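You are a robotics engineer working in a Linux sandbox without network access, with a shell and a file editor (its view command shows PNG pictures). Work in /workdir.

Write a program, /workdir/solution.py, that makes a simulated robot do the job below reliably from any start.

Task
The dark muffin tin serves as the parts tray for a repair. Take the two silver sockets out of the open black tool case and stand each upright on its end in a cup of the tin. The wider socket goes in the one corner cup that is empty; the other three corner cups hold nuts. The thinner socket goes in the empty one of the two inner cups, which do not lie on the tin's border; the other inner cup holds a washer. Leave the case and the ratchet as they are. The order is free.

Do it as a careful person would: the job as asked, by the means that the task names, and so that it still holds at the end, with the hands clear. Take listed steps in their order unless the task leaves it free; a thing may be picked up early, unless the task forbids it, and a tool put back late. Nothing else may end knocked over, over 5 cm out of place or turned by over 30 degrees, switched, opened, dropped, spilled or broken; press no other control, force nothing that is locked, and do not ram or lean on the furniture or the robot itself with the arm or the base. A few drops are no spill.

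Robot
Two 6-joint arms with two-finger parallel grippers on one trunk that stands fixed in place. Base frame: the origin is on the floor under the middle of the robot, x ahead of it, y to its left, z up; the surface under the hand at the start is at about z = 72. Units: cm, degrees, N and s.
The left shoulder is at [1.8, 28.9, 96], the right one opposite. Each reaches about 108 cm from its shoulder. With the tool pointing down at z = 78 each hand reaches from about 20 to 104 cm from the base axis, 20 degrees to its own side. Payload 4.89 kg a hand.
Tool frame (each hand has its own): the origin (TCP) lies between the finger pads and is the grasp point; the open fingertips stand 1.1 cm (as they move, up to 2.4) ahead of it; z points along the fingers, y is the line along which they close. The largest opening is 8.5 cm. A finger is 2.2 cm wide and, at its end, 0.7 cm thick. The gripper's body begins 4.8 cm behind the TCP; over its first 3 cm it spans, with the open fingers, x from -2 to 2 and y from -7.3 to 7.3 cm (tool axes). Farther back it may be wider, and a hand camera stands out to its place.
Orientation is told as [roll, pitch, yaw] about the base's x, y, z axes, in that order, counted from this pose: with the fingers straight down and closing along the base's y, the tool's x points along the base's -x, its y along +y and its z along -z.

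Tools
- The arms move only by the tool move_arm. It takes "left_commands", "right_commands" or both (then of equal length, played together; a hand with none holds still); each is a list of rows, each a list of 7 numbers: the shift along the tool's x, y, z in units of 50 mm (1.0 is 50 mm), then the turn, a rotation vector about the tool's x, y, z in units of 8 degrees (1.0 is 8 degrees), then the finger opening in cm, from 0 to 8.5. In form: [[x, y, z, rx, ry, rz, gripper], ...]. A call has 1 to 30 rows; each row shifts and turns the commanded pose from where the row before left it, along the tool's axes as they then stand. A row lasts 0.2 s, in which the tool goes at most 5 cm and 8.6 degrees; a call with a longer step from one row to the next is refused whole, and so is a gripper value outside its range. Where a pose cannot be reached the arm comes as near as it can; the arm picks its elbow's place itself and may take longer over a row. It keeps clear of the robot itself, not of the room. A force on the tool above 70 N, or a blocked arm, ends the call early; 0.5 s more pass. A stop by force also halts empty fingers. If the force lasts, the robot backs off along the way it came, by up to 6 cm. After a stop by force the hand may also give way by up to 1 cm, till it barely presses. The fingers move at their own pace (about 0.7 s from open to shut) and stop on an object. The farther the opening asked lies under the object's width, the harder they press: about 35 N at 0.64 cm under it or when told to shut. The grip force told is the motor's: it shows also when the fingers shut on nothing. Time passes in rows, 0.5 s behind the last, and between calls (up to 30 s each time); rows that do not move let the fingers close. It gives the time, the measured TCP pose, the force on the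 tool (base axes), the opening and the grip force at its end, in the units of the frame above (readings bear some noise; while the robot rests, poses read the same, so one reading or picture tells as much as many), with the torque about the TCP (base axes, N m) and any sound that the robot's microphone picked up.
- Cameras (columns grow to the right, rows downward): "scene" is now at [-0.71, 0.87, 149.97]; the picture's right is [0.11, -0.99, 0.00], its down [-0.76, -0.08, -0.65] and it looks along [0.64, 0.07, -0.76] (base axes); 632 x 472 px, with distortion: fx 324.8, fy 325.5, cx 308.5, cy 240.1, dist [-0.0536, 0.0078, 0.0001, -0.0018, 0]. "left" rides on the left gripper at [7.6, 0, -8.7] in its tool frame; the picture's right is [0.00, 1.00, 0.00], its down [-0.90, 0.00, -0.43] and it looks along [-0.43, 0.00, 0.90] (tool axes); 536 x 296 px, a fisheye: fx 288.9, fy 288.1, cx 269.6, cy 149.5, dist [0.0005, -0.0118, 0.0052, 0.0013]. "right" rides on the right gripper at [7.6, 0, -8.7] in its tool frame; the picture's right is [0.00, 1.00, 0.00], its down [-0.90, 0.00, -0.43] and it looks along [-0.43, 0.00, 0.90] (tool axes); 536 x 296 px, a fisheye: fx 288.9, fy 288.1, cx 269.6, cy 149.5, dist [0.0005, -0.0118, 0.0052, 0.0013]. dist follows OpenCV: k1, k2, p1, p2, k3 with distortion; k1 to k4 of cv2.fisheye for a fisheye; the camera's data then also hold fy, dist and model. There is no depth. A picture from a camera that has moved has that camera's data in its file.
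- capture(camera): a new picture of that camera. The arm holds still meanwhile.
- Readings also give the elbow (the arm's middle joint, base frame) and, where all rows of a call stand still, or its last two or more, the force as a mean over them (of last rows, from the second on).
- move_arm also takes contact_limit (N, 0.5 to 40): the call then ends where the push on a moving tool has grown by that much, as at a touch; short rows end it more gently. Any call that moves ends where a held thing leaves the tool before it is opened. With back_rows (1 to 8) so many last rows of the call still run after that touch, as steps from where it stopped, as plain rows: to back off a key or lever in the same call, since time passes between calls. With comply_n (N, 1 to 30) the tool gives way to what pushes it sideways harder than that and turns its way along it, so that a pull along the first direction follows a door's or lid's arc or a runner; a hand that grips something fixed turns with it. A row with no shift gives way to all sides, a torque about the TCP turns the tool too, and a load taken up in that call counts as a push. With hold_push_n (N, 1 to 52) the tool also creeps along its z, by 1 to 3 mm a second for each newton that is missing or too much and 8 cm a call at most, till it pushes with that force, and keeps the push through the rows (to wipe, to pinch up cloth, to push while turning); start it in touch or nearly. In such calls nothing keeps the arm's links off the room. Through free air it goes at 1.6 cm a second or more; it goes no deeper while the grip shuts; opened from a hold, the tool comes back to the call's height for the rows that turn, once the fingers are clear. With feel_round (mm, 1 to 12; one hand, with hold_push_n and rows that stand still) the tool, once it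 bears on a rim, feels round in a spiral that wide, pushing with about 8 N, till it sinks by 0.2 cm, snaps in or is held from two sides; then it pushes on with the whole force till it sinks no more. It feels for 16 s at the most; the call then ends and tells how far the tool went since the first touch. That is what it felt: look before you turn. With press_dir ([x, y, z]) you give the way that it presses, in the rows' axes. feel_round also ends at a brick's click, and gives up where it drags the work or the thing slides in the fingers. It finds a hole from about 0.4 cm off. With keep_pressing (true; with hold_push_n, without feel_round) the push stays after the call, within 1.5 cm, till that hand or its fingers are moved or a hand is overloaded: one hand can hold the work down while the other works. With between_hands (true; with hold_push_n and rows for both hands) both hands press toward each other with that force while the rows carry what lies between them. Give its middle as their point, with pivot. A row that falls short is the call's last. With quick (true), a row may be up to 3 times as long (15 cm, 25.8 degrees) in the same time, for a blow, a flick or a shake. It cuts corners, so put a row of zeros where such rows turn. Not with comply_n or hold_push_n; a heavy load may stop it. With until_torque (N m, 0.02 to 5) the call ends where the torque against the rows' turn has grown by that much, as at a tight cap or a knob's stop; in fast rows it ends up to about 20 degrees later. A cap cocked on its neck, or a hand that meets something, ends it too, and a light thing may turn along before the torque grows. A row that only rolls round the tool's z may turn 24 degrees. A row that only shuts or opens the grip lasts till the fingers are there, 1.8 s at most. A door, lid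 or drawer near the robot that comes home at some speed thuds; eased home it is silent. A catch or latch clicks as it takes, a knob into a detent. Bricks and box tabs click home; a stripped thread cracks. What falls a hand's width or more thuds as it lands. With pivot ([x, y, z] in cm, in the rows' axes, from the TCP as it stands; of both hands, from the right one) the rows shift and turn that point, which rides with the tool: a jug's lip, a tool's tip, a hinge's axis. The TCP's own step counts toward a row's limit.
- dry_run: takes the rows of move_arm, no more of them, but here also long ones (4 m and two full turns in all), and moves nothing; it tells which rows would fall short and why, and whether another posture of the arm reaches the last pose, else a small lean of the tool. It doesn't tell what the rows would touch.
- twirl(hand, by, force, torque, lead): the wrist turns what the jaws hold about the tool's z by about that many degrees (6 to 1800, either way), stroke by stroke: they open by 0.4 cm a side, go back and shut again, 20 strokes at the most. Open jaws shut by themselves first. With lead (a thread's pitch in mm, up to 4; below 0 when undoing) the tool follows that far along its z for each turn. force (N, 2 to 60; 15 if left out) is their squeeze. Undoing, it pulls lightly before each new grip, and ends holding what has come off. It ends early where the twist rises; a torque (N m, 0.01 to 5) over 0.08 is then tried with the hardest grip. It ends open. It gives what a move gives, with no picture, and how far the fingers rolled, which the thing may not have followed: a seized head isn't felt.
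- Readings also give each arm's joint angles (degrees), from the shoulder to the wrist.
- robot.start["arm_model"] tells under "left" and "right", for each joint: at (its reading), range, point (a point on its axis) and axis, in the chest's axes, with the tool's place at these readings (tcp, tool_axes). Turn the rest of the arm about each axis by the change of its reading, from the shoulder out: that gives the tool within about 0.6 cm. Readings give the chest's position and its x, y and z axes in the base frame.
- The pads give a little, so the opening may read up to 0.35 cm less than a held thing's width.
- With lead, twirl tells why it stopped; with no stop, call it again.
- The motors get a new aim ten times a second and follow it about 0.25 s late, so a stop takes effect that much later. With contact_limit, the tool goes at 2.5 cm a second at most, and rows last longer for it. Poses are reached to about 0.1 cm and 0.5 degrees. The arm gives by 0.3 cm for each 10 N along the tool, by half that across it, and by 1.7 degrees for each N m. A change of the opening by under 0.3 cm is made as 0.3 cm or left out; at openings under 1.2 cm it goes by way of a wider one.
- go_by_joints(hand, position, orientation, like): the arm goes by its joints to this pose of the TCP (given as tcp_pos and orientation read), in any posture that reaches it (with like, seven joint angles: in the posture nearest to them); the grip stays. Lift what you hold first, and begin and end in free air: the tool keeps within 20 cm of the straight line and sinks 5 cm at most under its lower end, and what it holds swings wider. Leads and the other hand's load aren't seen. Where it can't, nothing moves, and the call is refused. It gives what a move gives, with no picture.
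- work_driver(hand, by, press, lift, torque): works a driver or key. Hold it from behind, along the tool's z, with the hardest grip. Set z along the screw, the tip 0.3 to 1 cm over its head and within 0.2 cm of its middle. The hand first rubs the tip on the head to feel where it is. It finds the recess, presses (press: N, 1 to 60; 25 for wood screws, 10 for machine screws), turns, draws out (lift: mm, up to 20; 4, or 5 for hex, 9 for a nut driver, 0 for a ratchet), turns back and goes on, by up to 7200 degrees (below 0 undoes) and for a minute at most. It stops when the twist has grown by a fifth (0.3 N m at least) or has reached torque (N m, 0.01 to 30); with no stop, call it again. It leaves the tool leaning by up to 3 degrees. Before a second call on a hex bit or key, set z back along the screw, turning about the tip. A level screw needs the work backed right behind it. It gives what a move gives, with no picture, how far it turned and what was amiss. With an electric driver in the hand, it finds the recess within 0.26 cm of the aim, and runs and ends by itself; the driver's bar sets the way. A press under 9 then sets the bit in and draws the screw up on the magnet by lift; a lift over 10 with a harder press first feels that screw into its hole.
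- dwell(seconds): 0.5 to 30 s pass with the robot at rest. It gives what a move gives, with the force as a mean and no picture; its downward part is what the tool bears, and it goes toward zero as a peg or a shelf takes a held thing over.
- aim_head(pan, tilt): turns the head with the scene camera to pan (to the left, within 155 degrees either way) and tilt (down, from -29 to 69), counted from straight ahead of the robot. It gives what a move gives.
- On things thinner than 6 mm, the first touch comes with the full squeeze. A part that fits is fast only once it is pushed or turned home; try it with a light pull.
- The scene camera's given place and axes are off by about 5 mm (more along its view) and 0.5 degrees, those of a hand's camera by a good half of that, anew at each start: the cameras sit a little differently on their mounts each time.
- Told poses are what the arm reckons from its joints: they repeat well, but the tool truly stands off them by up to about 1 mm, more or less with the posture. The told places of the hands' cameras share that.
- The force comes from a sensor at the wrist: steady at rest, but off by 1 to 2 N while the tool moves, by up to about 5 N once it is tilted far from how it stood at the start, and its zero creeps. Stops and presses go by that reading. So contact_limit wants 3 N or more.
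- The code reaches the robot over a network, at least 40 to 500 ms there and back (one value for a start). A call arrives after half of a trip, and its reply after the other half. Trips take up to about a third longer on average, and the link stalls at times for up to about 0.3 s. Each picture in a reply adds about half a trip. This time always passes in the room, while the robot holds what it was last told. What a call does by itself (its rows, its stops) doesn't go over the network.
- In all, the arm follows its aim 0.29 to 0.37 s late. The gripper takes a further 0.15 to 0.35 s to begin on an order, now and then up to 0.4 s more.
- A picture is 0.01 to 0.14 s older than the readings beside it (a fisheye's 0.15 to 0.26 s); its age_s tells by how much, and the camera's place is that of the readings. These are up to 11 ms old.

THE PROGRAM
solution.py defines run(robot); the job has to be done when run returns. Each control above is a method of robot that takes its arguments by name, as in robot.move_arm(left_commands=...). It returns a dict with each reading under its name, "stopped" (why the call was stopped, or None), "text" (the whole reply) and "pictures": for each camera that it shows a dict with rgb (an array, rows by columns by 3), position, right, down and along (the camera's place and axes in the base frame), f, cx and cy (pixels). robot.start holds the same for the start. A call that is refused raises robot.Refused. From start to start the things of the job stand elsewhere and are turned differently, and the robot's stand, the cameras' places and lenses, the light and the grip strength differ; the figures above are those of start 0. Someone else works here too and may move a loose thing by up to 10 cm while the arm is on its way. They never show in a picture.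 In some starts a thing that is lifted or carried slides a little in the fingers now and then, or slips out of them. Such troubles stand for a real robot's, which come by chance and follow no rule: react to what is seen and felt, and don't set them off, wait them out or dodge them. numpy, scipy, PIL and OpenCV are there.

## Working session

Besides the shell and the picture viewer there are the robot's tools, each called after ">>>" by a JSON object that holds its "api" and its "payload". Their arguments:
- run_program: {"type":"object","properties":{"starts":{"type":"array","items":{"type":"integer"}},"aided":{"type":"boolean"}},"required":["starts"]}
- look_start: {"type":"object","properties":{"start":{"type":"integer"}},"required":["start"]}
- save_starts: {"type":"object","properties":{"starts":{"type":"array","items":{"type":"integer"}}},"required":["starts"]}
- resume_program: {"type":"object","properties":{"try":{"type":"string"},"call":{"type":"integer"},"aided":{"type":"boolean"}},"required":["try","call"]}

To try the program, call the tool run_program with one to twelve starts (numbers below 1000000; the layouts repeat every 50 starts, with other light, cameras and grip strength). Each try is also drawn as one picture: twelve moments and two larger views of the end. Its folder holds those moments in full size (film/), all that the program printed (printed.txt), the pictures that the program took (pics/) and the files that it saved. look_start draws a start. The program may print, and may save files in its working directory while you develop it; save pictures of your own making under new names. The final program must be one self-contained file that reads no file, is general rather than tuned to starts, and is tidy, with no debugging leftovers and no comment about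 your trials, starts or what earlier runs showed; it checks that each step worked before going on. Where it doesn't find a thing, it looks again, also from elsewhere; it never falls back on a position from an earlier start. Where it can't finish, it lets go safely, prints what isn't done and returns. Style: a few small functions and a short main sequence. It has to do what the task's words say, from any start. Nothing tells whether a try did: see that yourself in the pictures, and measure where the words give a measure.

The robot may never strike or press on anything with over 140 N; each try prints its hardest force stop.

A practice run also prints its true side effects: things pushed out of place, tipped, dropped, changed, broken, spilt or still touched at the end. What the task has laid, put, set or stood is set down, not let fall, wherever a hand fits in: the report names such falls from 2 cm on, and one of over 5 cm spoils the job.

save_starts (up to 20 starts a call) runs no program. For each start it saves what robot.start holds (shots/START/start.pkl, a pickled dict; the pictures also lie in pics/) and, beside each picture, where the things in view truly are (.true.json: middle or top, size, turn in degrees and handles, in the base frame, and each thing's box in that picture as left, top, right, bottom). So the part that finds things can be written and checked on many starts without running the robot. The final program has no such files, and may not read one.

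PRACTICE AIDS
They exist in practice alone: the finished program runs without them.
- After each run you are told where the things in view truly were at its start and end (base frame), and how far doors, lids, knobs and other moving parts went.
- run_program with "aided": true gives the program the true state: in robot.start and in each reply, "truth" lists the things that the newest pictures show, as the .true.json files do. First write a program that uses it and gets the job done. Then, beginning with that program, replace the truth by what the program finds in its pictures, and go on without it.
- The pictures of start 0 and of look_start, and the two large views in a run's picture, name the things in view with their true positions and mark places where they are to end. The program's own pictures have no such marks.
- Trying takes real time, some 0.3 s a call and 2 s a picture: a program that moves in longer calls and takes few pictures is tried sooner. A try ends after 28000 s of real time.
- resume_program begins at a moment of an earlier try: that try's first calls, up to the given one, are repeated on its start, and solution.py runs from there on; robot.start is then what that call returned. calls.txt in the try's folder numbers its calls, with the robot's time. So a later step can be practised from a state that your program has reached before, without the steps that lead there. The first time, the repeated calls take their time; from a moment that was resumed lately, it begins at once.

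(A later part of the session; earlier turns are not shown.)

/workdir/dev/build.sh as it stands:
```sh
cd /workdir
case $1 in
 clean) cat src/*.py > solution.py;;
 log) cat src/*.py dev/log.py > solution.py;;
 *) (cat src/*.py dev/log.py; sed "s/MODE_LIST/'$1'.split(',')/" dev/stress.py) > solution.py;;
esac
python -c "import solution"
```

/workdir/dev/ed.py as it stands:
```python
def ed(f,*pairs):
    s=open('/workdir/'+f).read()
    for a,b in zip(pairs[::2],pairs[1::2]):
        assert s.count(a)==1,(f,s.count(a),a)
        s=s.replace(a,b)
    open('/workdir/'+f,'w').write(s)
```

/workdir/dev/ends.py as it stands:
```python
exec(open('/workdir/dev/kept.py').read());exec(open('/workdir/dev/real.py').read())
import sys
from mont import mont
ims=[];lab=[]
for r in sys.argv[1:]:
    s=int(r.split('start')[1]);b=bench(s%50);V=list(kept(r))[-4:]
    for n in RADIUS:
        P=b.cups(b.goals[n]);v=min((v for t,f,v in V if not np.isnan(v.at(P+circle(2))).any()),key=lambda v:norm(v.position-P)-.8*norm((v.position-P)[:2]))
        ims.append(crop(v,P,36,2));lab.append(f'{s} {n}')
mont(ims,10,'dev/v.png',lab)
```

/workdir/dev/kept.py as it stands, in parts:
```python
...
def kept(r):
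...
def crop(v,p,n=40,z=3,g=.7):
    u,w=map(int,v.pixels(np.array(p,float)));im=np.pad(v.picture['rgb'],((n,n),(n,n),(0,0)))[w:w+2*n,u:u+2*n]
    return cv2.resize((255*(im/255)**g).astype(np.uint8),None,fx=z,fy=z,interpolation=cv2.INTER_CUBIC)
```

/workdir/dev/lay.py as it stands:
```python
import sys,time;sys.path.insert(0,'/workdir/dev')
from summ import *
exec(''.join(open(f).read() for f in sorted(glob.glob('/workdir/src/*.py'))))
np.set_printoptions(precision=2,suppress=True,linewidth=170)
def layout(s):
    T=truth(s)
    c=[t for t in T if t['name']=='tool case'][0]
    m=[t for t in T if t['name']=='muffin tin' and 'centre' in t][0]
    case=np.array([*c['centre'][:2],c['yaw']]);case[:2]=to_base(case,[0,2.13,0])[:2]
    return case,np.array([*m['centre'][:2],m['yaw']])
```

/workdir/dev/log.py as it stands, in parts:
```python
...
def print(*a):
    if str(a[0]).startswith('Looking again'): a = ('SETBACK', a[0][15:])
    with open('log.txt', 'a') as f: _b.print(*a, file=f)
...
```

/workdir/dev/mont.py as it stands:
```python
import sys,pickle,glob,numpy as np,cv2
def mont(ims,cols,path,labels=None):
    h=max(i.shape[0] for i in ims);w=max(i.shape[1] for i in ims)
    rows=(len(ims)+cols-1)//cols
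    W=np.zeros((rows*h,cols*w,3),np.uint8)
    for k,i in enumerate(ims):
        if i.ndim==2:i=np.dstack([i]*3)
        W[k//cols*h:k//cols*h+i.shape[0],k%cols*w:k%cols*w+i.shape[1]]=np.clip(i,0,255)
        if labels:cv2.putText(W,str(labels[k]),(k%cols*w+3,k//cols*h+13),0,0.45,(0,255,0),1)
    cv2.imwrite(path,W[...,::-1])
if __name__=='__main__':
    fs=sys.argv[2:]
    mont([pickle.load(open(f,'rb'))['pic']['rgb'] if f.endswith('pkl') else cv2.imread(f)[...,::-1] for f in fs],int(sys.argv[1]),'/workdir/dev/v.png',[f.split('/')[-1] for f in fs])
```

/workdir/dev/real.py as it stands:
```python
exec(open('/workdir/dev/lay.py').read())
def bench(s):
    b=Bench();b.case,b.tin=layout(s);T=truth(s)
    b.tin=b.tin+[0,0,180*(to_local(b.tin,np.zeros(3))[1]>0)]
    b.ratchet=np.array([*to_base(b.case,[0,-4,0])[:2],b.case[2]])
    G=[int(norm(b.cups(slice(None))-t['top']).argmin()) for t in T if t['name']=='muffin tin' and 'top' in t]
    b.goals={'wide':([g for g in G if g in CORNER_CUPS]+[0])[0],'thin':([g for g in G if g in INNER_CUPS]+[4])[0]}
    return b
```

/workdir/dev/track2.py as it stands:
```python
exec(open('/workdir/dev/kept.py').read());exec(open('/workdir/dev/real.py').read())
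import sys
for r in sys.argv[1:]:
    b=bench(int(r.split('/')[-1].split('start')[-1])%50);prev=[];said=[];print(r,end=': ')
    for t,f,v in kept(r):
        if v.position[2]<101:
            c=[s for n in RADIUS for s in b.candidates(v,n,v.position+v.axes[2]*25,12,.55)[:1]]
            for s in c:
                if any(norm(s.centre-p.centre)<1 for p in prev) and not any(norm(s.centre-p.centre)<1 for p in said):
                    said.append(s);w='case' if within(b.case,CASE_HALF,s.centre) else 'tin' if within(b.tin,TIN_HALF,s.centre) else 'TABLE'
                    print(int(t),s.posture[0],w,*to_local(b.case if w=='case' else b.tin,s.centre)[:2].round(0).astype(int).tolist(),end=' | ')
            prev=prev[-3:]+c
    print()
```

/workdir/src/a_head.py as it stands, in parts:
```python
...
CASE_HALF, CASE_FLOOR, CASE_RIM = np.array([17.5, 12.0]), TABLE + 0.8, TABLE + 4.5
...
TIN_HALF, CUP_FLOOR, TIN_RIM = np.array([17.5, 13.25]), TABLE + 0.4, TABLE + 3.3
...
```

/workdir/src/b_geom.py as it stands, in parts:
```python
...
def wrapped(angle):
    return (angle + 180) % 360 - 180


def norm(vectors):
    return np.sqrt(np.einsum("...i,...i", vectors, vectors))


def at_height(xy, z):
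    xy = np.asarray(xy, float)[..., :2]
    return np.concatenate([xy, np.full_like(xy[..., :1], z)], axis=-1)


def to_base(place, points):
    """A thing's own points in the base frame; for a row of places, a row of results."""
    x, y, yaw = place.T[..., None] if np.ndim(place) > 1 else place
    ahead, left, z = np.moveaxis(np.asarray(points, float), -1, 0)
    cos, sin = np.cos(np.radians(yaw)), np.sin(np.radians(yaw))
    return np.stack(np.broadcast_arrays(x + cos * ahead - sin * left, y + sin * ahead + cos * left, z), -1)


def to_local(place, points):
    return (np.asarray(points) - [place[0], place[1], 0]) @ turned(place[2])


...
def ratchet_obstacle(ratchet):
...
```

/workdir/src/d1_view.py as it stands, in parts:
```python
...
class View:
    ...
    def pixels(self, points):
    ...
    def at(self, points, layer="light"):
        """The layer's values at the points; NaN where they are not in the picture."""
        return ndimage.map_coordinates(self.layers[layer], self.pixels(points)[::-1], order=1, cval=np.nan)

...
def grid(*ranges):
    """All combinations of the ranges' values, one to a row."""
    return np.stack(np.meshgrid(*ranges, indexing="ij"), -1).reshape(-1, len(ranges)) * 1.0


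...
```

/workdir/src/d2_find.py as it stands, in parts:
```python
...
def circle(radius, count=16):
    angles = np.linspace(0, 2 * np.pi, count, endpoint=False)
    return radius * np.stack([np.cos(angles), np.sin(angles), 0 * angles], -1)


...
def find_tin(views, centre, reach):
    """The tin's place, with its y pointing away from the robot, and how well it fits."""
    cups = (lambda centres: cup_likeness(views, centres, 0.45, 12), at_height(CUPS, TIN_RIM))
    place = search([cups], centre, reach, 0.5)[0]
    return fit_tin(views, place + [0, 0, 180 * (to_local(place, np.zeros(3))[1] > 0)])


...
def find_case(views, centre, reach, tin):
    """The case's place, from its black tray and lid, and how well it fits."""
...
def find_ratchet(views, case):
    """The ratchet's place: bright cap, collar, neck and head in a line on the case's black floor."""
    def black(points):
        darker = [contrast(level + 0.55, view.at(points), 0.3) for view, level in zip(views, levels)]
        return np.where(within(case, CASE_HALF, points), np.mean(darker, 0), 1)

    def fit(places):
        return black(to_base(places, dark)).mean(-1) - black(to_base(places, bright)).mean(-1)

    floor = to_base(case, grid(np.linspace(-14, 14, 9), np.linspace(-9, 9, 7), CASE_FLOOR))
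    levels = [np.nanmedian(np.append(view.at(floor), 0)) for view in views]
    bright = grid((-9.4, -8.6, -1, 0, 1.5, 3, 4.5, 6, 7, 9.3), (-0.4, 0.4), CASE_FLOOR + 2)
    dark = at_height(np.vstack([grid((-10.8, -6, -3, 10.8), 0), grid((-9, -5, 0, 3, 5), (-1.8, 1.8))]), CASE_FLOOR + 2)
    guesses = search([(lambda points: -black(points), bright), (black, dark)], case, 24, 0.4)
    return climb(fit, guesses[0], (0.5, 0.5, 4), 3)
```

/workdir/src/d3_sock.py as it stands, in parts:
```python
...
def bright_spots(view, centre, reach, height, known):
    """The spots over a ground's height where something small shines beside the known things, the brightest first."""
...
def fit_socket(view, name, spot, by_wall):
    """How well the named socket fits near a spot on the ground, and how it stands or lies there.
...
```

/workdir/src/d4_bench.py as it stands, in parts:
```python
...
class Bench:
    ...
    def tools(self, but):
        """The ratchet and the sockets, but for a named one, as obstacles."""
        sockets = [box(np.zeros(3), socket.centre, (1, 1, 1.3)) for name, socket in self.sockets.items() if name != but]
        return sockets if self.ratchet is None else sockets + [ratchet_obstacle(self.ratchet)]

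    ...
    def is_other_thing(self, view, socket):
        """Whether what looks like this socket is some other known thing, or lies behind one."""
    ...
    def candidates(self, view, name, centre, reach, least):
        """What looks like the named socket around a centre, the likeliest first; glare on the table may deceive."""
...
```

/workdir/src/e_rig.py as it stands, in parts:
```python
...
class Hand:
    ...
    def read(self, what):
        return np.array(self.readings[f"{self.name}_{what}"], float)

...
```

```bash
cd /workdir; for s in 212 217; do mkdir -p keep/$s; cp -r runs/037_start$s/pics keep/$s/p; cp runs/037_start$s/calls.txt keep/$s/; done; sed -i 's/crop(v,P,36,2)/crop(v,P,52,1)/; s/mont(ims,10/mont(ims,12/' dev/ends.py; python dev/ends.py runs/037_start2*; python dev/track2.py keep/212 keep/217
```

```text
keep/212: 71 u case 13 6 | 119 u case -6 6 | 188 i TABLE -44 -17 | 224 l case 14 4 | 323 u tin -12 -9 | 347 l case 11 -1 | 401 l case -9 4 | 557 l case -11 -3 | 1270 l case -10 -3 | 1426 u tin -8 -10 | 1426 u tin 5 -4 | 2369 l case 0 4 | 2408 i case 4 4 | 2438 l case 9 4 | 2479 u case 13 4 | 
keep/217: 75 u case -6 6 | 83 u case 13 6 | 393 u tin -4 0 | 414 u case 8 9 | 476 u tin -12 -8 | 
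```

View /workdir/dev/v.png

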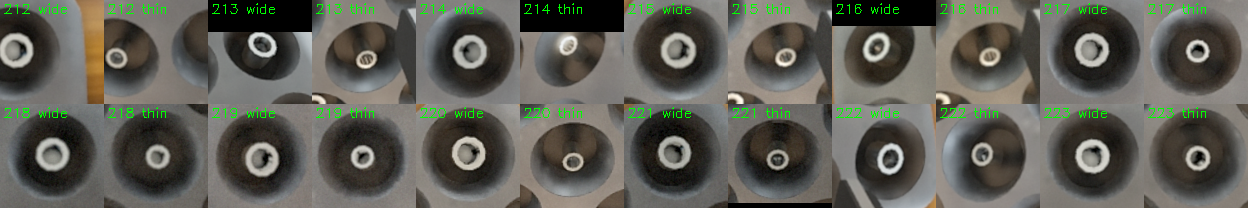

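```bash
cd /workdir; cat > dev/t51.py <<'E'
exec(open('/workdir/dev/kept.py').read());exec(open('/workdir/dev/real.py').read())
from mont import mont
ims=[];lab=[]
for s,nm,loc,t0,t1,n in ((212,'thin',(-10.5,-3),545,2300,20),(217,'wide',(8,9),150,420,10)):
    b=bench(s%50);P=to_base(b.case,[*loc,CASE_FLOOR]);k=0;V=[(t,v) for t,f,v in kept(f'keep/{s}') if t0<t<t1 and norm(v.position-P)<(31 if s==212 else 40) and not np.isnan(v.at(P+[0,0,1.5]+circle(1.8))).any()]
    print(s,len(V),sum(any(norm(c.centre-P)<3 for c in b.candidates(v,nm,P,16,.45)) for t,v in V))
    for t,v in V[:n]:
        q,so=fit_socket(v,nm,P,False);sp=any(norm((x-P)[:2])<1.5 for x in bright_spots(v,P,16,CUP_FLOOR,b.tools(nm)));c=[c for c in b.candidates(v,nm,P,16,.28) if norm(c.centre-P)<3]
        ims.append(crop(v,P+[0,0,1.5],36,2));lab.append('%d %.2f s%d o%d c%d'%(t,q,sp,b.is_other_thing(v,so),len(c)))
mont(ims,10,'dev/v.png',lab)
E
python dev/t51.py
```

```text
212 40 39
217 10 4
```

View /workdir/dev/v.png

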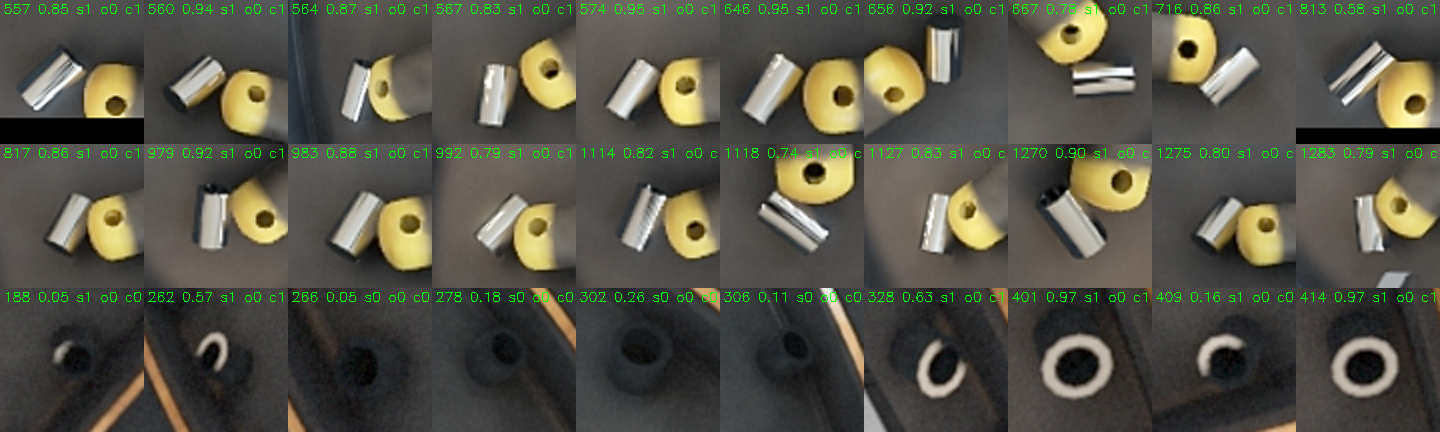

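```bash
cd /workdir; cat > dev/t52.py <<'E'
exec(open('/workdir/dev/kept.py').read());exec(open('/workdir/dev/real.py').read())
b=bench(12);P=to_base(b.case,[-10.5,-3,CASE_FLOOR]);H=[];S=[];R=[]
for t,f,v in kept('keep/212'):
    if t>2400:break
    if v.position[2]>113:
        H.append((t,v))
    else:
        if len(H)>=3:
            r,q=find_ratchet([h[1] for h in H[-3:-1]],b.case);R.append((H[-1][0],r))
        H=[]
    if 555<t<660 and norm(v.position-P)<31:S+=[c for c in b.candidates(v,'thin',P,16,.45) if norm(c.centre-P)<3]
    if 645<t<647:V=v
c=np.mean([s.centre for s in S],0);print(to_local(b.ratchet,c).round(2))
print(' | '.join('%d %s d%.2f'%(t,to_local(b.ratchet,at_height(r,0))[:2].round(1),ratchet_obstacle(r)(c)) for t,r in R))
xs,ys=np.arange(-13,12,.025),np.arange(3.5,-3,-.025);im=[]
for t,f,v in kept('keep/212'):
    if 555<t<1000 and not np.isnan(v.at(to_base(b.ratchet,grid((-12,0,11),(-2,2),74.2)))).any():im.append((norm((v.position-at_height(b.ratchet,74))*[2,2,1]),v))
v=min(im,key=first)[1];G=to_base(b.ratchet,grid(xs,ys,74.2));u,w=v.pixels(G)
o=cv2.remap(v.picture['rgb'],np.float32(u.reshape(len(xs),-1).T),np.float32(w.reshape(len(xs),-1).T),cv2.INTER_CUBIC)
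d=ratchet_obstacle(b.ratchet)(G).reshape(len(xs),-1).T;o[(d>0)&(d<.04)]=[255,0,0];cv2.imwrite('dev/v.png',o[:,:,::-1]);print(to_local(b.ratchet,v.position).round(0))
E
python dev/t52.py
```

```text
[-11.34   0.36  73.66]
45 [ 0.2 -0.1] d1.51 | 109 [ 0.2 -0.1] d1.51 | 171 [-0.4 -0.1] d0.95 | 318 [ 0.2 -0.1] d1.57 | 436 [0.1 0. ] d1.46 | 628 [ 0.5 -0.1] d1.87 | 703 [ 0.2 -0.1] d1.53 | 865 [-0.9  0.1] d0.44 | 1023 [-0.9  0.4] d0.38 | 1168 [-0.8  0.3] d0.52 | 1317 [ 0.2 -0.1] d1.53 | 1511 [-0.8  0.3] d0.50 | 1654 [-0.9  0.1] d0.37 | 1807 [-0.7  0.2] d0.58 | 1970 [-0.9  0.3] d0.40 | 2130 [-0.8  0.3] d0.52 | 2292 [ 0.5 -0.1] d1.81
[ 8. -3. 97.]
```

View /workdir/dev/v.png

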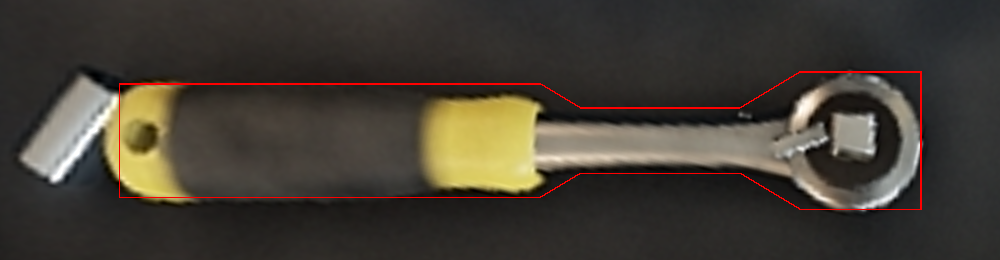

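```bash
cd /workdir; cat > dev/t53.py <<'E'
exec(open('/workdir/dev/kept.py').read());exec(open('/workdir/dev/real.py').read())
b=bench(12);b0=bench(12);P=to_base(b.ratchet,[-11.34,.36,73.66]);H=[]
for t,f,v in kept('keep/212'):
    if t>1010:break
    if t<410:continue
    if v.position[2]>113:H.append(v);continue
    if len(H)>=3:
        b.tin,_=find_tin([H[2]],b.tin,40);b.case,_=find_case(H[:3],b.case,50,b.tin);b.ratchet,q=find_ratchet(H[:2],b.case)
        print('\nSURVEY',len(H),(b.case-b0.case).round(1),to_local(b0.ratchet,at_height(b.ratchet,0))[:2].round(1),'%.0f q%.2f'%(wrapped(b.ratchet[2]-b0.ratchet[2]),q),end=': ')
    H=[]
    if norm(v.position-P)<42 and not np.isnan(v.at(P+circle(1.8))).any():
        sp=any(norm((x-P)[:2])<1.5 for x in bright_spots(v,P,16,CUP_FLOOR,b.tools('thin')));q,so=fit_socket(v,'thin',at_height(P,CASE_FLOOR),False)
        print('%d s%d o%d c%d'%(t,sp,b.is_other_thing(v,so),any(norm(c.centre-P)<2 for c in b.candidates(v,'thin',P,16,.45))),end=' | ')
E
python dev/t53.py
```

```text
SURVEY 3 [  -0.2    0.1 -359.9] [-1.8  0.3] -4 q1.41: 451 s0 o1 c0 | 459 s1 o1 c0 | 509 s1 o1 c0 | 560 s1 o1 c0 | 564 s1 o1 c0 | 567 s1 o1 c0 | 574 s1 o1 c0 | 578 s0 o1 c0 | 
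SURVEY 3 [  -0.4    0.1 -360. ] [ 0.5 -0.1] 0 q1.54: 643 s1 o0 c1 | 646 s1 o0 c1 | 656 s1 o0 c1 | 667 s1 o0 c1 | 
SURVEY 3 [  -0.2   -0.  -360.2] [ 0.2 -0. ] 0 q1.59: 716 s1 o0 c1 | 724 s1 o0 c1 | 763 s1 o0 c1 | 772 s1 o0 c1 | 813 s1 o0 c1 | 817 s1 o0 c1 | 839 s1 o0 c1 | 
SURVEY 3 [-0.1 -0.  -0.2] [-0.9  0.1] -6 q1.47: 883 s1 o1 c0 | 925 s1 o1 c0 | 979 s1 o1 c0 | 983 s1 o1 c0 | 985 s1 o1 c0 | 992 s1 o1 c0 | 
```

```bash
cd /workdir; cat > dev/t54.py <<'E'
exec(open('/workdir/dev/kept.py').read());exec(open('/workdir/dev/real.py').read())
import multiprocessing as mp
def one(r):
    s=int(r.split('/')[-1].split('start')[-1]);b=bench(s%50);H=[];out=[];rng=np.random.default_rng(s)
    for t,f,v in kept(r):
        if v.position[2]>113:H.append(v);continue
        if len(H) in (3,5):
            e,q=find_ratchet(H[-3:-1],b.case+rng.normal(size=3)*[.2,.2,.2]);out.append((s,*to_local(b.ratchet,at_height(e,0))[:2],wrapped(e[2]-b.ratchet[2]),q))
        H=[]
        if len(out)>(16 if s==212 else 1):break
    return out
if __name__=='__main__':
    rs=['keep/212','keep/163','keep/165','keep/167']+[r for r in sorted(glob.glob('runs/03[167]_*')+glob.glob('runs/027*')) if os.path.exists(r+'/pics/000_left.png') and '212' not in r]
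    R=np.array(sum(mp.Pool(2).map(one,rs,1),[]));np.set_printoptions(precision=2,suppress=True)
    for m in (R[:,0]==212,R[:,0]!=212):print(m.sum(),'min',R[m,1:].min(0),'max',R[m,1:].max(0),'mean',R[m,1:].mean(0),'sd',R[m,1:].std(0),np.sort(R[m,4])[:4])
E
python dev/t54.py; python - <<'E'
import sys; sys.path.insert(0,'dev')
from ed import ed
ed('src/d2_find.py','''    bright = grid((-9.4, -8.6, -1, 0, 1.5, 3, 4.5, 6, 7, 9.3), (-0.4, 0.4), CASE_FLOOR + 2)
    dark = at_height(np.vstack([grid((-10.8, -6, -3, 10.8), 0), grid((-9, -5, 0, 3, 5), (-1.8, 1.8))]), CASE_FLOOR + 2)
''','''    bright = grid((-9.4, -8.8, -8.2, -1.3, -0.5, 0.3, 1.5, 3, 4.5, 6, 7, 9.5), (-0.4, 0.4), CASE_FLOOR + 2)
    dark = at_height(np.vstack([grid((-10.8, -7.2, -6.4, -3.4, -2.6, 10.8), (-0.4, 0.4)),
                                grid((-9, -5, 0), (-1.9, 1.9)), grid((1.7, 4, 6), (-1.3, 1.3))]), CASE_FLOOR + 2)
''')
E
sh dev/build.sh clean; python dev/t54.py
```

```text
17 min [-0.95 -0.14 -7.5   1.42] max [0.55 0.4  0.5  1.7 ] mean [-0.39  0.08 -2.76  1.54] sd [0.52 0.18 2.82 0.08] [1.42 1.43 1.44 1.46]
94 min [-1.19 -0.46 -2.    1.53] max [0.5  0.36 2.   1.87] mean [-0.14 -0.    0.    1.74] sd [0.32 0.17 0.77 0.08] [1.53 1.55 1.56 1.56]
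17 min [-0.76 -0.21 -6.5   1.41] max [0.34 0.41 1.   1.64] mean [-0.14  0.03 -1.21  1.5 ] sd [0.34 0.17 2.51 0.06] [1.41 1.44 1.44 1.45]
94 min [-0.84 -0.43 -2.5   1.48] max [0.34 0.36 2.5  1.81] mean [-0.16  0.    0.12  1.7 ] sd [0.19 0.16 0.91 0.08] [1.48 1.48 1.49 1.54]
```

```bash
cd /workdir && wc -l solution.py && diff solution.py dev/clean_037.py; cat src/*.py | diff - solution.py && echo same; python -c "import ast;ast.parse(open('solution.py').read())"; ls runs | tail -3
```

```text
1162 solution.py
616,618c616,617
<     bright = grid((-9.4, -8.8, -8.2, -1.3, -0.5, 0.3, 1.5, 3, 4.5, 6, 7, 9.5), (-0.4, 0.4), CASE_FLOOR + 2)
<     dark = at_height(np.vstack([grid((-10.8, -7.2, -6.4, -3.4, -2.6, 10.8), (-0.4, 0.4)),
<                                 grid((-9, -5, 0), (-1.9, 1.9)), grid((1.7, 4, 6), (-1.3, 1.3))]), CASE_FLOOR + 2)
---
>     bright = grid((-9.4, -8.6, -1, 0, 1.5, 3, 4.5, 6, 7, 9.3), (-0.4, 0.4), CASE_FLOOR + 2)
>     dark = at_height(np.vstack([grid((-10.8, -6, -3, 10.8), 0), grid((-9, -5, 0, 3, 5), (-1.8, 1.8))]), CASE_FLOOR + 2)
same
037_start221
037_start222
037_start223
```

```bash
cd /workdir && sed -n 1,420p solution.py
```

```text
"""Stand the two sockets from the tool case in their cups of the muffin tin.

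Lengths are in cm and angles in degrees, in the base frame unless said otherwise.
A place is (x, y, yaw) on the table.  A pose is (x, y, z, pitch, yaw) of a TCP: the
fingers always close level, and a positive pitch leans the wrist away from the camera.
"""
from collections import namedtuple
from contextlib import suppress
from itertools import product
from operator import itemgetter

import cv2
import numpy as np
from scipy import ndimage
from scipy.sparse.csgraph import dijkstra
from scipy.spatial.transform import Rotation

# The things
TABLE = 72.0
CASE_HALF, CASE_FLOOR, CASE_RIM = np.array([17.5, 12.0]), TABLE + 0.8, TABLE + 4.5
LID_CENTRE, LID_LEAN = np.array([0, 15.3, TABLE + 16.3]), 10
HANDLE_HEIGHT = TABLE + 2.4
TIN_HALF, CUP_FLOOR, TIN_RIM = np.array([17.5, 13.25]), TABLE + 0.4, TABLE + 3.3
CUP_RADIUS, CUP_TAPER = 3.5, 0.345
CUPS = np.array(list(product((-12.0, -4.0, 4.0, 12.0), (-8.33, 0.0, 8.33))))
CORNER_CUPS, INNER_CUPS, END_CUPS = [0, 2, 9, 11], [4, 7], [1, 10]
RADIUS, LENGTH = {"wide": 1.25, "thin": 0.86}, 2.6
OTHER = {"wide": "thin", "thin": "wide"}

# The robot
SIDES = {"left": 1, "right": -1}
CAMERA = np.array([7.6, 0, -8.7])
CAMERA_AXES = np.array([[0, 1, 0], [-0.903, 0, -0.43], [-0.43, 0, 0.903]])
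WORK_CENTRE, WORK_REACH = np.array([80, 0, TABLE]), 65
STILL = [0] * 6
PARKING = np.array([48, 55, TABLE + 42, -20, -55])

# The way of working
WIDE_OPEN, CUP_OPENING, SQUEEZE = 8.5, 4.0, 0.7
SLACK, TIGHT_SLACK, DRAG_LENGTH = 1.4, 0.35, 4
HOVER, LOW, MIDDLE, HIGH = 6.5, 15, 26, 39
BLOCKED, REGRASP, DRAG, RETRY = 40, 8, 38, 5
ROUNDS, TIME_ALLOWED = 45, 4200

first = itemgetter(0)


# ---------------------------------------------------------------- geometry

def turned(yaw):
    cos, sin = np.cos(np.radians(yaw)), np.sin(np.radians(yaw))
    return np.array([[cos, -sin, 0], [sin, cos, 0], [0, 0, 1]])


def wrapped(angle):
    return (angle + 180) % 360 - 180


def norm(vectors):
    return np.sqrt(np.einsum("...i,...i", vectors, vectors))


def at_height(xy, z):
    xy = np.asarray(xy, float)[..., :2]
    return np.concatenate([xy, np.full_like(xy[..., :1], z)], axis=-1)


def to_base(place, points):
    """A thing's own points in the base frame; for a row of places, a row of results."""
    x, y, yaw = place.T[..., None] if np.ndim(place) > 1 else place
    ahead, left, z = np.moveaxis(np.asarray(points, float), -1, 0)
    cos, sin = np.cos(np.radians(yaw)), np.sin(np.radians(yaw))
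    return np.stack(np.broadcast_arrays(x + cos * ahead - sin * left, y + sin * ahead + cos * left, z), -1)


def to_local(place, points):
    return (np.asarray(points) - [place[0], place[1], 0]) @ turned(place[2])


def tool_axes(poses):
    """The tool's x, y and z axes at each pose, as the rows of a matrix."""
    pitch, yaw = np.radians(poses[..., 3]), np.radians(poses[..., 4])
    cp, sp, cy, sy = np.cos(pitch), np.sin(pitch), np.cos(yaw), np.sin(yaw)
    axes = [-cp * cy, -cp * sy, sp, -sy, cy, 0 * cy, -sp * cy, -sp * sy, -cp]
    return np.stack(axes, -1).reshape(*poses.shape[:-1], 3, 3)


def poses_at(point, spot, pitch, yaw):
    """The poses that bring a spot of the tool's frame to a point; all four broadcast."""
    poses = np.stack(np.broadcast_arrays(*np.moveaxis(point, -1, 0), pitch, yaw), -1) * 1.0
    poses[..., :3] -= np.einsum("...i,...ij->...j", spot, tool_axes(poses))
    return poses


def raised(poses, by):
    return poses + [0, 0, by, 0, 0]


# ---------------------------------------------------------------- obstacles
# An obstacle is a function that gives the distance of points from it.

def box(place, centre, half, lean=0):
    axes = turned(place[2]) @ Rotation.from_euler("x", -lean, degrees=True).as_matrix()
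    centre = to_base(place, centre)
    return lambda points: norm(np.maximum(np.abs((points - centre) @ axes) - half, 0))


def off_handle(case, points):
    """How far the points lie outside the handle's loop, behind the wall that bears it, and above it."""
    x, y, z = np.moveaxis(to_local(case, points), -1, 0)
    return np.stack([np.maximum(np.abs(x) - 5.5, -15.5 - y), np.maximum(y + CASE_HALF[1], 0), z - HANDLE_HEIGHT], -1)


def case_obstacles(case):
    """The lid, which leans back from the hinge, its latch, the case's walls and its handle."""
    def handle(points):
        return np.maximum(norm(off_handle(case, points)) - 0.8, 0)

    def walls(points):
        local = np.abs(to_local(case, points))
        beside = np.abs((local[..., :2] - CASE_HALF + 0.4).max(-1)) - 0.4
        return np.hypot(np.maximum(beside, 0), np.maximum(local[..., 2] - CASE_RIM, 0))

    return [box(case, LID_CENTRE, (18, 1.8, 12.5), LID_LEAN),
            box(case, (11.5, 17.6, TABLE + 29.2), (3.2, 1.2, 1.7), LID_LEAN), walls, handle]


def off_cup(tin, points):
    """How far the points are from the axis of the nearest cup."""
    x, y, _ = np.moveaxis(np.abs(to_local(tin, points)), -1, 0)
    return np.hypot(np.abs(x - 8) - 4, np.minimum(y, np.abs(y - 8.33)))


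def tin_obstacle(tin):
    slab = box(tin, (0, 0, TABLE), (*TIN_HALF, TIN_RIM - TABLE))

    def distance(points):
        room = CUP_RADIUS - 0.25 - CUP_TAPER * np.maximum(TIN_RIM - points[..., 2], 0) - off_cup(tin, points)
        return np.hypot(slab(points), np.maximum(room, 0))

    return distance


def ratchet_obstacle(ratchet):
    def distance(points):
        x, y, z = np.moveaxis(to_local(ratchet, points), -1, 0)
        half_width = np.interp(x, (0.5, 1.5, 5.5, 7), (1.4, 0.8, 0.8, 1.7))
        return norm(np.maximum(np.stack([np.abs(x) - 10, np.abs(y) - half_width, z - CASE_FLOOR - 3.2], -1), 0))

    return distance


def room(obstacles, points):
    return np.min([obstacle(points) for obstacle in obstacles], 0)


def within(place, half, points):
    return (np.abs(to_local(place, points)[..., :2]) < half).all(-1)


def ground(case, tin, name, point):
    """The height of what bears a socket at the point; NaN on a cup's slope.  The wide one sticks in the handle."""
    off, stuck = off_cup(tin, point), name == "wide" and off_handle(case, point)[:2].max() <= 0
    return np.select([within(case, CASE_HALF, point), stuck, off < 2.3, off < 3, within(tin, TIN_HALF, point)],
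                     [CASE_FLOOR, HANDLE_HEIGHT, CUP_FLOOR, np.nan, TIN_RIM], TABLE)


# ---------------------------------------------------------------- the arm's reach and room

def arm_heading(hand, poses):
    """The bearing (radians) of the upright plane in which the arm bends."""
    wrist = poses[..., :3] - 24.2 * tool_axes(poses)[..., 2, :]
    dx, dy = wrist[..., 0] - 6, wrist[..., 1] - 42 * SIDES[hand]
    return np.arctan2(dy, dx) + SIDES[hand] * np.arcsin(13.4 / np.maximum(np.hypot(dx, dy), 14))


def unwound(hand, poses):
    """The same poses with the yaw counted the way round that the wrist can turn."""
    heading = np.degrees(arm_heading(hand, poses))
    return np.concatenate([poses[..., :4], (heading + wrapped(poses[..., 4] - heading))[..., None]], -1)


def hand_balls(opening):
    """Balls (x, y, z, radius) in the tool's frame that fill the gripper and its camera."""
    half = opening / 2
    finger = [(0.7, half + 0.4, 1.9, 0.45), (-0.7, half + 0.4, 1.9, 0.45), (0, half + 0.7, 1.1, 0.72),
              (0.5, half + 0.8, -0.2, 0.7), (-0.5, half + 0.8, -0.2, 0.7), (0, half + 1.9, -2.8, 1.5),
              (0, 5.2, -6.3, 1.8)]
    return np.array([(x, side * y, z, radius) for x, y, z, radius in finger for side in (-1, 1)]
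                    + [(0, 0, -5, 2.3), (*CAMERA, 2.5)])


def arm_shape(hand, poses, opening):
    """Centres and radii of balls that fill the arm, its stretch and the wrist's roll."""
    side, up = SIDES[hand], np.array([0.0, 0.0, 1.0])
    shoulder = np.array([6.0, 42.0 * side, 96.0])
    axes, heading = tool_axes(poses), arm_heading(hand, poses)
    ahead = np.stack([np.cos(heading), np.sin(heading), 0 * heading], -1)
    out, along = side * np.cross(up, ahead), axes[:, 2]
    link = np.cross(along, side * out)
    link /= norm(link)[:, None]
    wrist = poses[:, :3] - 24.2 * along
    knuckle = wrist - 10 * link
    span = knuckle + 13.4 * out - shoulder
    stretch = norm(span)
    rise = np.arcsin(span[:, 2] / stretch) + np.arccos(
        np.clip((stretch ** 2 + 42.5 ** 2 - 39.2 ** 2) / (2 * 42.5 * stretch), -1, 1))
    elbow = shoulder + 42.5 * (np.cos(rise)[:, None] * ahead + np.sin(rise)[:, None] * up)
    links = [(elbow - 14 * out, elbow, 6.0, 3), (elbow, knuckle + 14.2 * out, 5.6, 14),
             (knuckle + 14.7 * out, knuckle, 4.2, 5), (knuckle - 2.3 * link, wrist + link, 4.2, 5),
             (wrist - 2.3 * along, wrist + 14 * along, 4.2, 6)]
    balls = hand_balls(opening)
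    centres = np.concatenate([np.linspace(a, b, count, axis=1) for a, b, _, count in links]
                             + [poses[:, None, :3] + balls[:, :3] @ axes], 1)
    radii = np.concatenate([[radius] * count for *_, radius, count in links] + [balls[:, 3]])
    return centres, radii, stretch, np.degrees(np.arccos(np.clip(-(axes[:, 0] * link).sum(-1), -1, 1)))


def risk(hand, poses, obstacles, opening):
    """A cost that grows near things and near the arm's limits; infinite out of reach."""
    centres, radii, stretch, roll = arm_shape(hand, poses.reshape(-1, 5), opening)
    reached = (stretch > 25) & (stretch < 81.55) & (roll < 169)
    centres, margins = centres[reached], 0.12 + 0.17 * radii
    costs = np.full(reached.shape, np.inf)
    costs[reached] = 2 * np.exp((stretch[reached] - 81.5) / 0.7) + 0.3 * (roll[reached] / 169) ** 8
    over_ground = np.where(radii > 1, centres[..., 2] - CASE_FLOOR, np.inf)
    for distance in [over_ground] + [obstacle(centres) for obstacle in obstacles]:
        costs[reached] += 12 * np.exp(((radii - distance) / margins).max(-1))
    return costs.reshape(poses.shape[:-1])


def steps_between(start, end, step):
    """Poses up to the end that lie at most step cm and twice as many degrees apart."""
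    count = max(norm((end - start)[:3]), norm((end - start)[3:]) / 2) / step
    return np.linspace(start, end, int(np.ceil(max(count, 1))) + 1)[1:]


def leg_costs(hand, legs, obstacles, opening):
    """The summed risk along each straight leg; infinite where it would run into something."""
    samples = [steps_between(start, end, 2) for start, end in legs]
    costs = risk(hand, np.vstack(samples), obstacles, opening)
    costs[costs > BLOCKED] = np.inf
    return np.add.reduceat(costs, np.cumsum([0] + [len(poses) for poses in samples[:-1]]))


def plan_route(hand, start, goal, obstacles, opening):
    """The corner poses of a short, low-risk way through a road map, or None."""
    ends = unwound(hand, np.array([start, goal]))
    straight = risk(hand, np.vstack([ends[0], steps_between(*ends, 1)]), obstacles, opening)
    if straight.max() < min(max(straight[0], straight[-1]) + 0.5, BLOCKED):
        return ends[1:]
    rng = np.random.default_rng(0)
    share = rng.uniform(-0.2, 1.2, (900, 1)).clip(0, 1)
    nodes = ends[0] + share * (ends[1] - ends[0]) + rng.normal(size=(900, 5)) * [11, 9, 0, 10, 15]
    nodes[:, 2] = TABLE + rng.uniform(11, 42, 900)
    nodes = np.vstack([raised(ends, by) for by in (6, 14, 27)] + [nodes])
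    nodes = np.vstack([ends, nodes[risk(hand, nodes, obstacles, opening) < 2][:260]])
    lengths = norm((nodes[:, None] - nodes) * [1, 1, 1, 0.2, 0.1])
    linked = lengths.argsort(1).argsort(1) < 16
    linked[:2] = True
    a, b = np.nonzero(np.triu(linked | linked.T, 1))
    weights = np.full(lengths.shape, np.inf)
    weights[a, b] = 3 + lengths[a, b] + 2 * leg_costs(hand, zip(nodes[a], nodes[b]), obstacles, opening)
    following = dijkstra(weights, directed=False, indices=1, return_predecessors=True)[1]
    way = [following[0]]
    while way[-1] > 1:
        way.append(following[way[-1]])
    return nodes[way] if way[-1] == 1 else None


def plan_look(hand, points, poses, obstacles, opening):
    """The cost of the best of the poses from which to see polished things at the points, and that pose.

    A polished top is only bright where it mirrors neither the lid nor the arm.
    """
    axes, (centres, radii, *_) = tool_axes(poses), arm_shape(hand, poses, opening)
    costs = risk(hand, poses, obstacles, opening)
    for point in points:
        sight = poses[:, :3] + CAMERA @ axes - point
        right, down, along = np.einsum("nij,nj->in", CAMERA_AXES @ axes, -sight)
        off_axis = np.degrees(np.arctan2(np.hypot(right / 1.8, down), along))
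        slant = np.degrees(np.arccos(sight[:, 2] / norm(sight)))
        rays = point + np.concatenate([np.linspace(0.13, 0.75, 11)[:, None] * sight[:, None],
                                       np.linspace(0.13, 2.2, 21)[:, None] * sight[:, None] * [-1, -1, 1]], 1)
        gaps = [(norm(rays[:, :, None] - centres[:, None]) - radii).min(-1)] + [o(rays) for o in obstacles]
        costs += (4 * np.clip(2 - np.min(gaps, (0, 2)), 0, 2) + np.minimum((off_axis / 22) ** 8, 40)
                  + (slant / 28) ** 4 + norm(sight) / 20) / len(points)
    return costs.min(), poses[costs.argmin()]


# ---------------------------------------------------------------- choosing a grasp

UPRIGHT, LYING, INVERTED = "upright", "lying", "inverted"
YAWS = np.arange(-180.0, 180, 5)

# A lying socket's yaw is the way that its open end points.
Socket = namedtuple("Socket", "name centre posture yaw", defaults=[0])
# Row by row: the pitch to take a socket and to set it down, its middle in the tool's frame,
# the tool's yaw less the socket's, and a cost.  All rows pinch the same width.
Grasps = namedtuple("Grasps", "pick put spot twist cost width")
Transfer = namedtuple("Transfer", "cost hand width spot pick put")


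def downward(pitch):
    """The way down in the tool's frame."""
    return np.stack([-np.sin(np.radians(pitch)), 0 * pitch, np.cos(np.radians(pitch))], -1)


def tip_depth(pitch):
    """How far the fingers' lowest edge lies under the TCP."""
    return np.abs(downward(pitch)) @ [1.1, 0, 2.35]


def standing_grasps(radius):
    """Holds on a standing socket: in the pads' middle or, for reach and in tight spots, at their edge."""
    pitch, x, z = np.vstack([grid(range(-30, 61, 5), 0, 0.85 + 0.6 * radius), grid((-10, 5, 20), (-0.6, 0.6), 2),
                             grid((45, 50, 55), 0.5, 1.9), grid((48, 51), 0.7, 2.05)]).T
    spot = np.stack([x, 0 * x, z], -1) + 0.6 * downward(pitch)
    return Grasps(pitch, pitch, spot, 0 * x, ((pitch - 12) / 28) ** 2 + 14 * x ** 2, 2 * radius)


def lying_grasps(width, twists):
    """Holds that only carry a lying socket to where there is room to right it."""
    pitch, aside, twist = grid(range(-20, 51, 10), (-0.8, 0, 0.8), twists).T
    level = downward(pitch - 90)
    spot = (2 * level[:, 2] + aside)[:, None] * level + (tip_depth(pitch) - 0.55)[:, None] * downward(pitch)
    return Grasps(pitch, pitch, spot, twist, (pitch / 25) ** 2 + 3 * np.abs(aside + pitch / 80), width)


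def righting_grasps(radius):
    """Holds across a lying socket that swing its open end up, so far that it settles upright when let go."""
    pick = np.concatenate([np.arange(-45.0, 0, 5), np.arange(25.0, 60, 5)])
    put = pick - np.sign(pick) * (90 - 0.55 * np.degrees(np.arctan2(2 * radius, LENGTH)))
    pitches = np.column_stack([pick, put])
    depths = tip_depth(pitches) - [radius - 0.2, LENGTH / 2 - 0.4]
    spot = np.einsum("nij,nj->ni", np.linalg.pinv(downward(pitches)), depths)
    return Grasps(pick, put, spot, 180 * (pick < 0), 0 * pick, 2 * radius)


def approaches(hand, grasps, pitches, points, yaws, slack, obstacles):
    """By grasp, point and yaw of the socket, the risk of coming straight down there, and the pose."""
    poses = poses_at(np.reshape(points, (-1, 1, 3)), grasps.spot[:, None, None],
                     pitches[:, None, None], yaws + grasps.twist[:, None, None])
    costs = risk(hand, poses, obstacles, grasps.width + slack)
    hopeful = costs < BLOCKED
    costs[hopeful] += risk(hand, raised(poses[hopeful], HOVER), obstacles, grasps.width + slack) / 2
    return np.where(hopeful, costs, np.inf), unwound(hand, poses)


def endings(hand, grasps, targets, onward, obstacles):
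    """By grasp, the costs and poses of all ways to leave the socket at one of the targets."""
    costs, poses = approaches(hand, grasps, grasps.put, targets, YAWS, TIGHT_SLACK, obstacles)
    return (costs + onward).reshape(len(costs), -1) + grasps.cost[:, None], poses.reshape(len(costs), -1, 5)


def cost_from(points, grasps, targets, onward, obstacles):
    """By point and yaw, the cost of taking a socket up again there and going on by way of the targets."""
    return REGRASP + np.min([approaches(hand, grasps, grasps.pick, points, YAWS, SLACK, obstacles)[0]
                             + endings(hand, grasps, targets, onward, obstacles)[0].min(1)[:, None, None]
                             for hand in SIDES], (0, 1))


def repeats(poses, tried):
    """A cost for poses that are like those in which transfers were tried before."""
    return sum(RETRY * np.exp(-norm((poses - transfer.pick) / [2, 2, 2, 25, 25]) ** 2) for transfer in tried)


def transfers(socket, grasps, targets, onward, obstacles, tried):
    """Each hand's cheapest transfer of the socket to one of the targets; the fingers may have to go in tight."""
    yaws = socket.yaw if socket.posture == LYING else YAWS
    for hand in SIDES:
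        (roomy, picks), (tight, _) = (approaches(hand, grasps, grasps.pick, socket.centre, yaws, slack, obstacles)
                                      for slack in (SLACK, TIGHT_SLACK))
        pick_costs = np.minimum(roomy, tight + 3) + repeats(picks, tried)
        rows = np.argsort(pick_costs.min((1, 2)) + grasps.cost)[:16]
        best, picks = Grasps(*(field[rows] for field in grasps[:-1]), grasps.width), picks[rows]
        put_costs, puts = endings(hand, best, targets, onward, obstacles)
        costs = pick_costs[rows] + put_costs[:, :, None] + np.abs(picks[..., 4] - puts[:, :, None, 4]) / 300
        row, put, pick = np.unravel_index(costs.argmin(), costs.shape)
        yield Transfer(costs.min(), hand, best.width, best.spot[row], picks[row, 0, pick], puts[row, put])


def plan_transfer(socket, cup, rests, obstacles, tried):
    """The best next transfer: into the cup, or else to a rest in the case from where a better grasp can go on."""
    radius = RADIUS[socket.name]
    standing, righting = standing_grasps(radius), righting_grasps(radius)
    stands, beds = np.vstack([cup, at_height(rests, CASE_FLOOR + LENGTH / 2)]), at_height(rests, CASE_FLOOR + radius)
    from_stands = np.append(0, cost_from(stands[1:], standing, cup, 0, obstacles).min(1))[:, None]
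    if socket.posture == UPRIGHT:
        ways = [(standing, stands, from_stands)]
    else:
        from_beds = cost_from(beds, righting, stands, from_stands, obstacles)
        ways = [(righting._replace(pick=righting.put, put=righting.pick, twist=righting.twist + 180), beds, from_beds)]
        if socket.posture == LYING:
            ways = [(righting, stands, from_stands), (lying_grasps(2 * radius, (0, 180)), beds, from_beds),
                    (lying_grasps(LENGTH, (-90, 90)), beds, from_beds)]
    return min((transfer for way in ways for transfer in transfers(socket, *way, obstacles, tried)), key=first)


def drags(centre, height, way, obstacles, tried):
    """Each hand's best way to draw a thing along with shut fingertips on its top, at a height over its centre."""
    pitch, yaw = grid(range(-20, 31, 5), YAWS).T
    spots = [0, 0, 2.35] + height * downward(pitch)
    in_vain = sum(not transfer.width and norm(transfer.pick[:2] - centre[:2]) < 2 for transfer in tried)
    for hand in SIDES:
        picks, puts = (unwound(hand, poses_at(centre + shift, spots, pitch, yaw)) for shift in (0, way))
        costs = risk(hand, np.array([picks, puts, raised(picks, HOVER), raised(puts, HOVER)]), obstacles, 0).max(0)
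        costs = np.where(costs < BLOCKED, costs, np.inf) + (pitch / 15) ** 2 + repeats(picks, tried)
        best = (rows[costs.argmin()] for rows in (spots, picks, puts))
        yield Transfer(costs.min() + DRAG * (1 + in_vain / 3), hand, 0, *best)


def plan_drag(socket, obstacles, tried):
    """The best way to draw the socket into the open: a transfer of no width."""
    height, count = (RADIUS[socket.name], 2) if socket.posture == LYING else (LENGTH / 2, 8)
    ways = circle(DRAG_LENGTH, count) @ turned(socket.yaw).T
    way = max(ways, key=lambda way: room(obstacles, socket.centre + np.linspace(0, way, 9)).sum())
    return min(drags(socket.centre, height, way, obstacles, tried), key=first)
```

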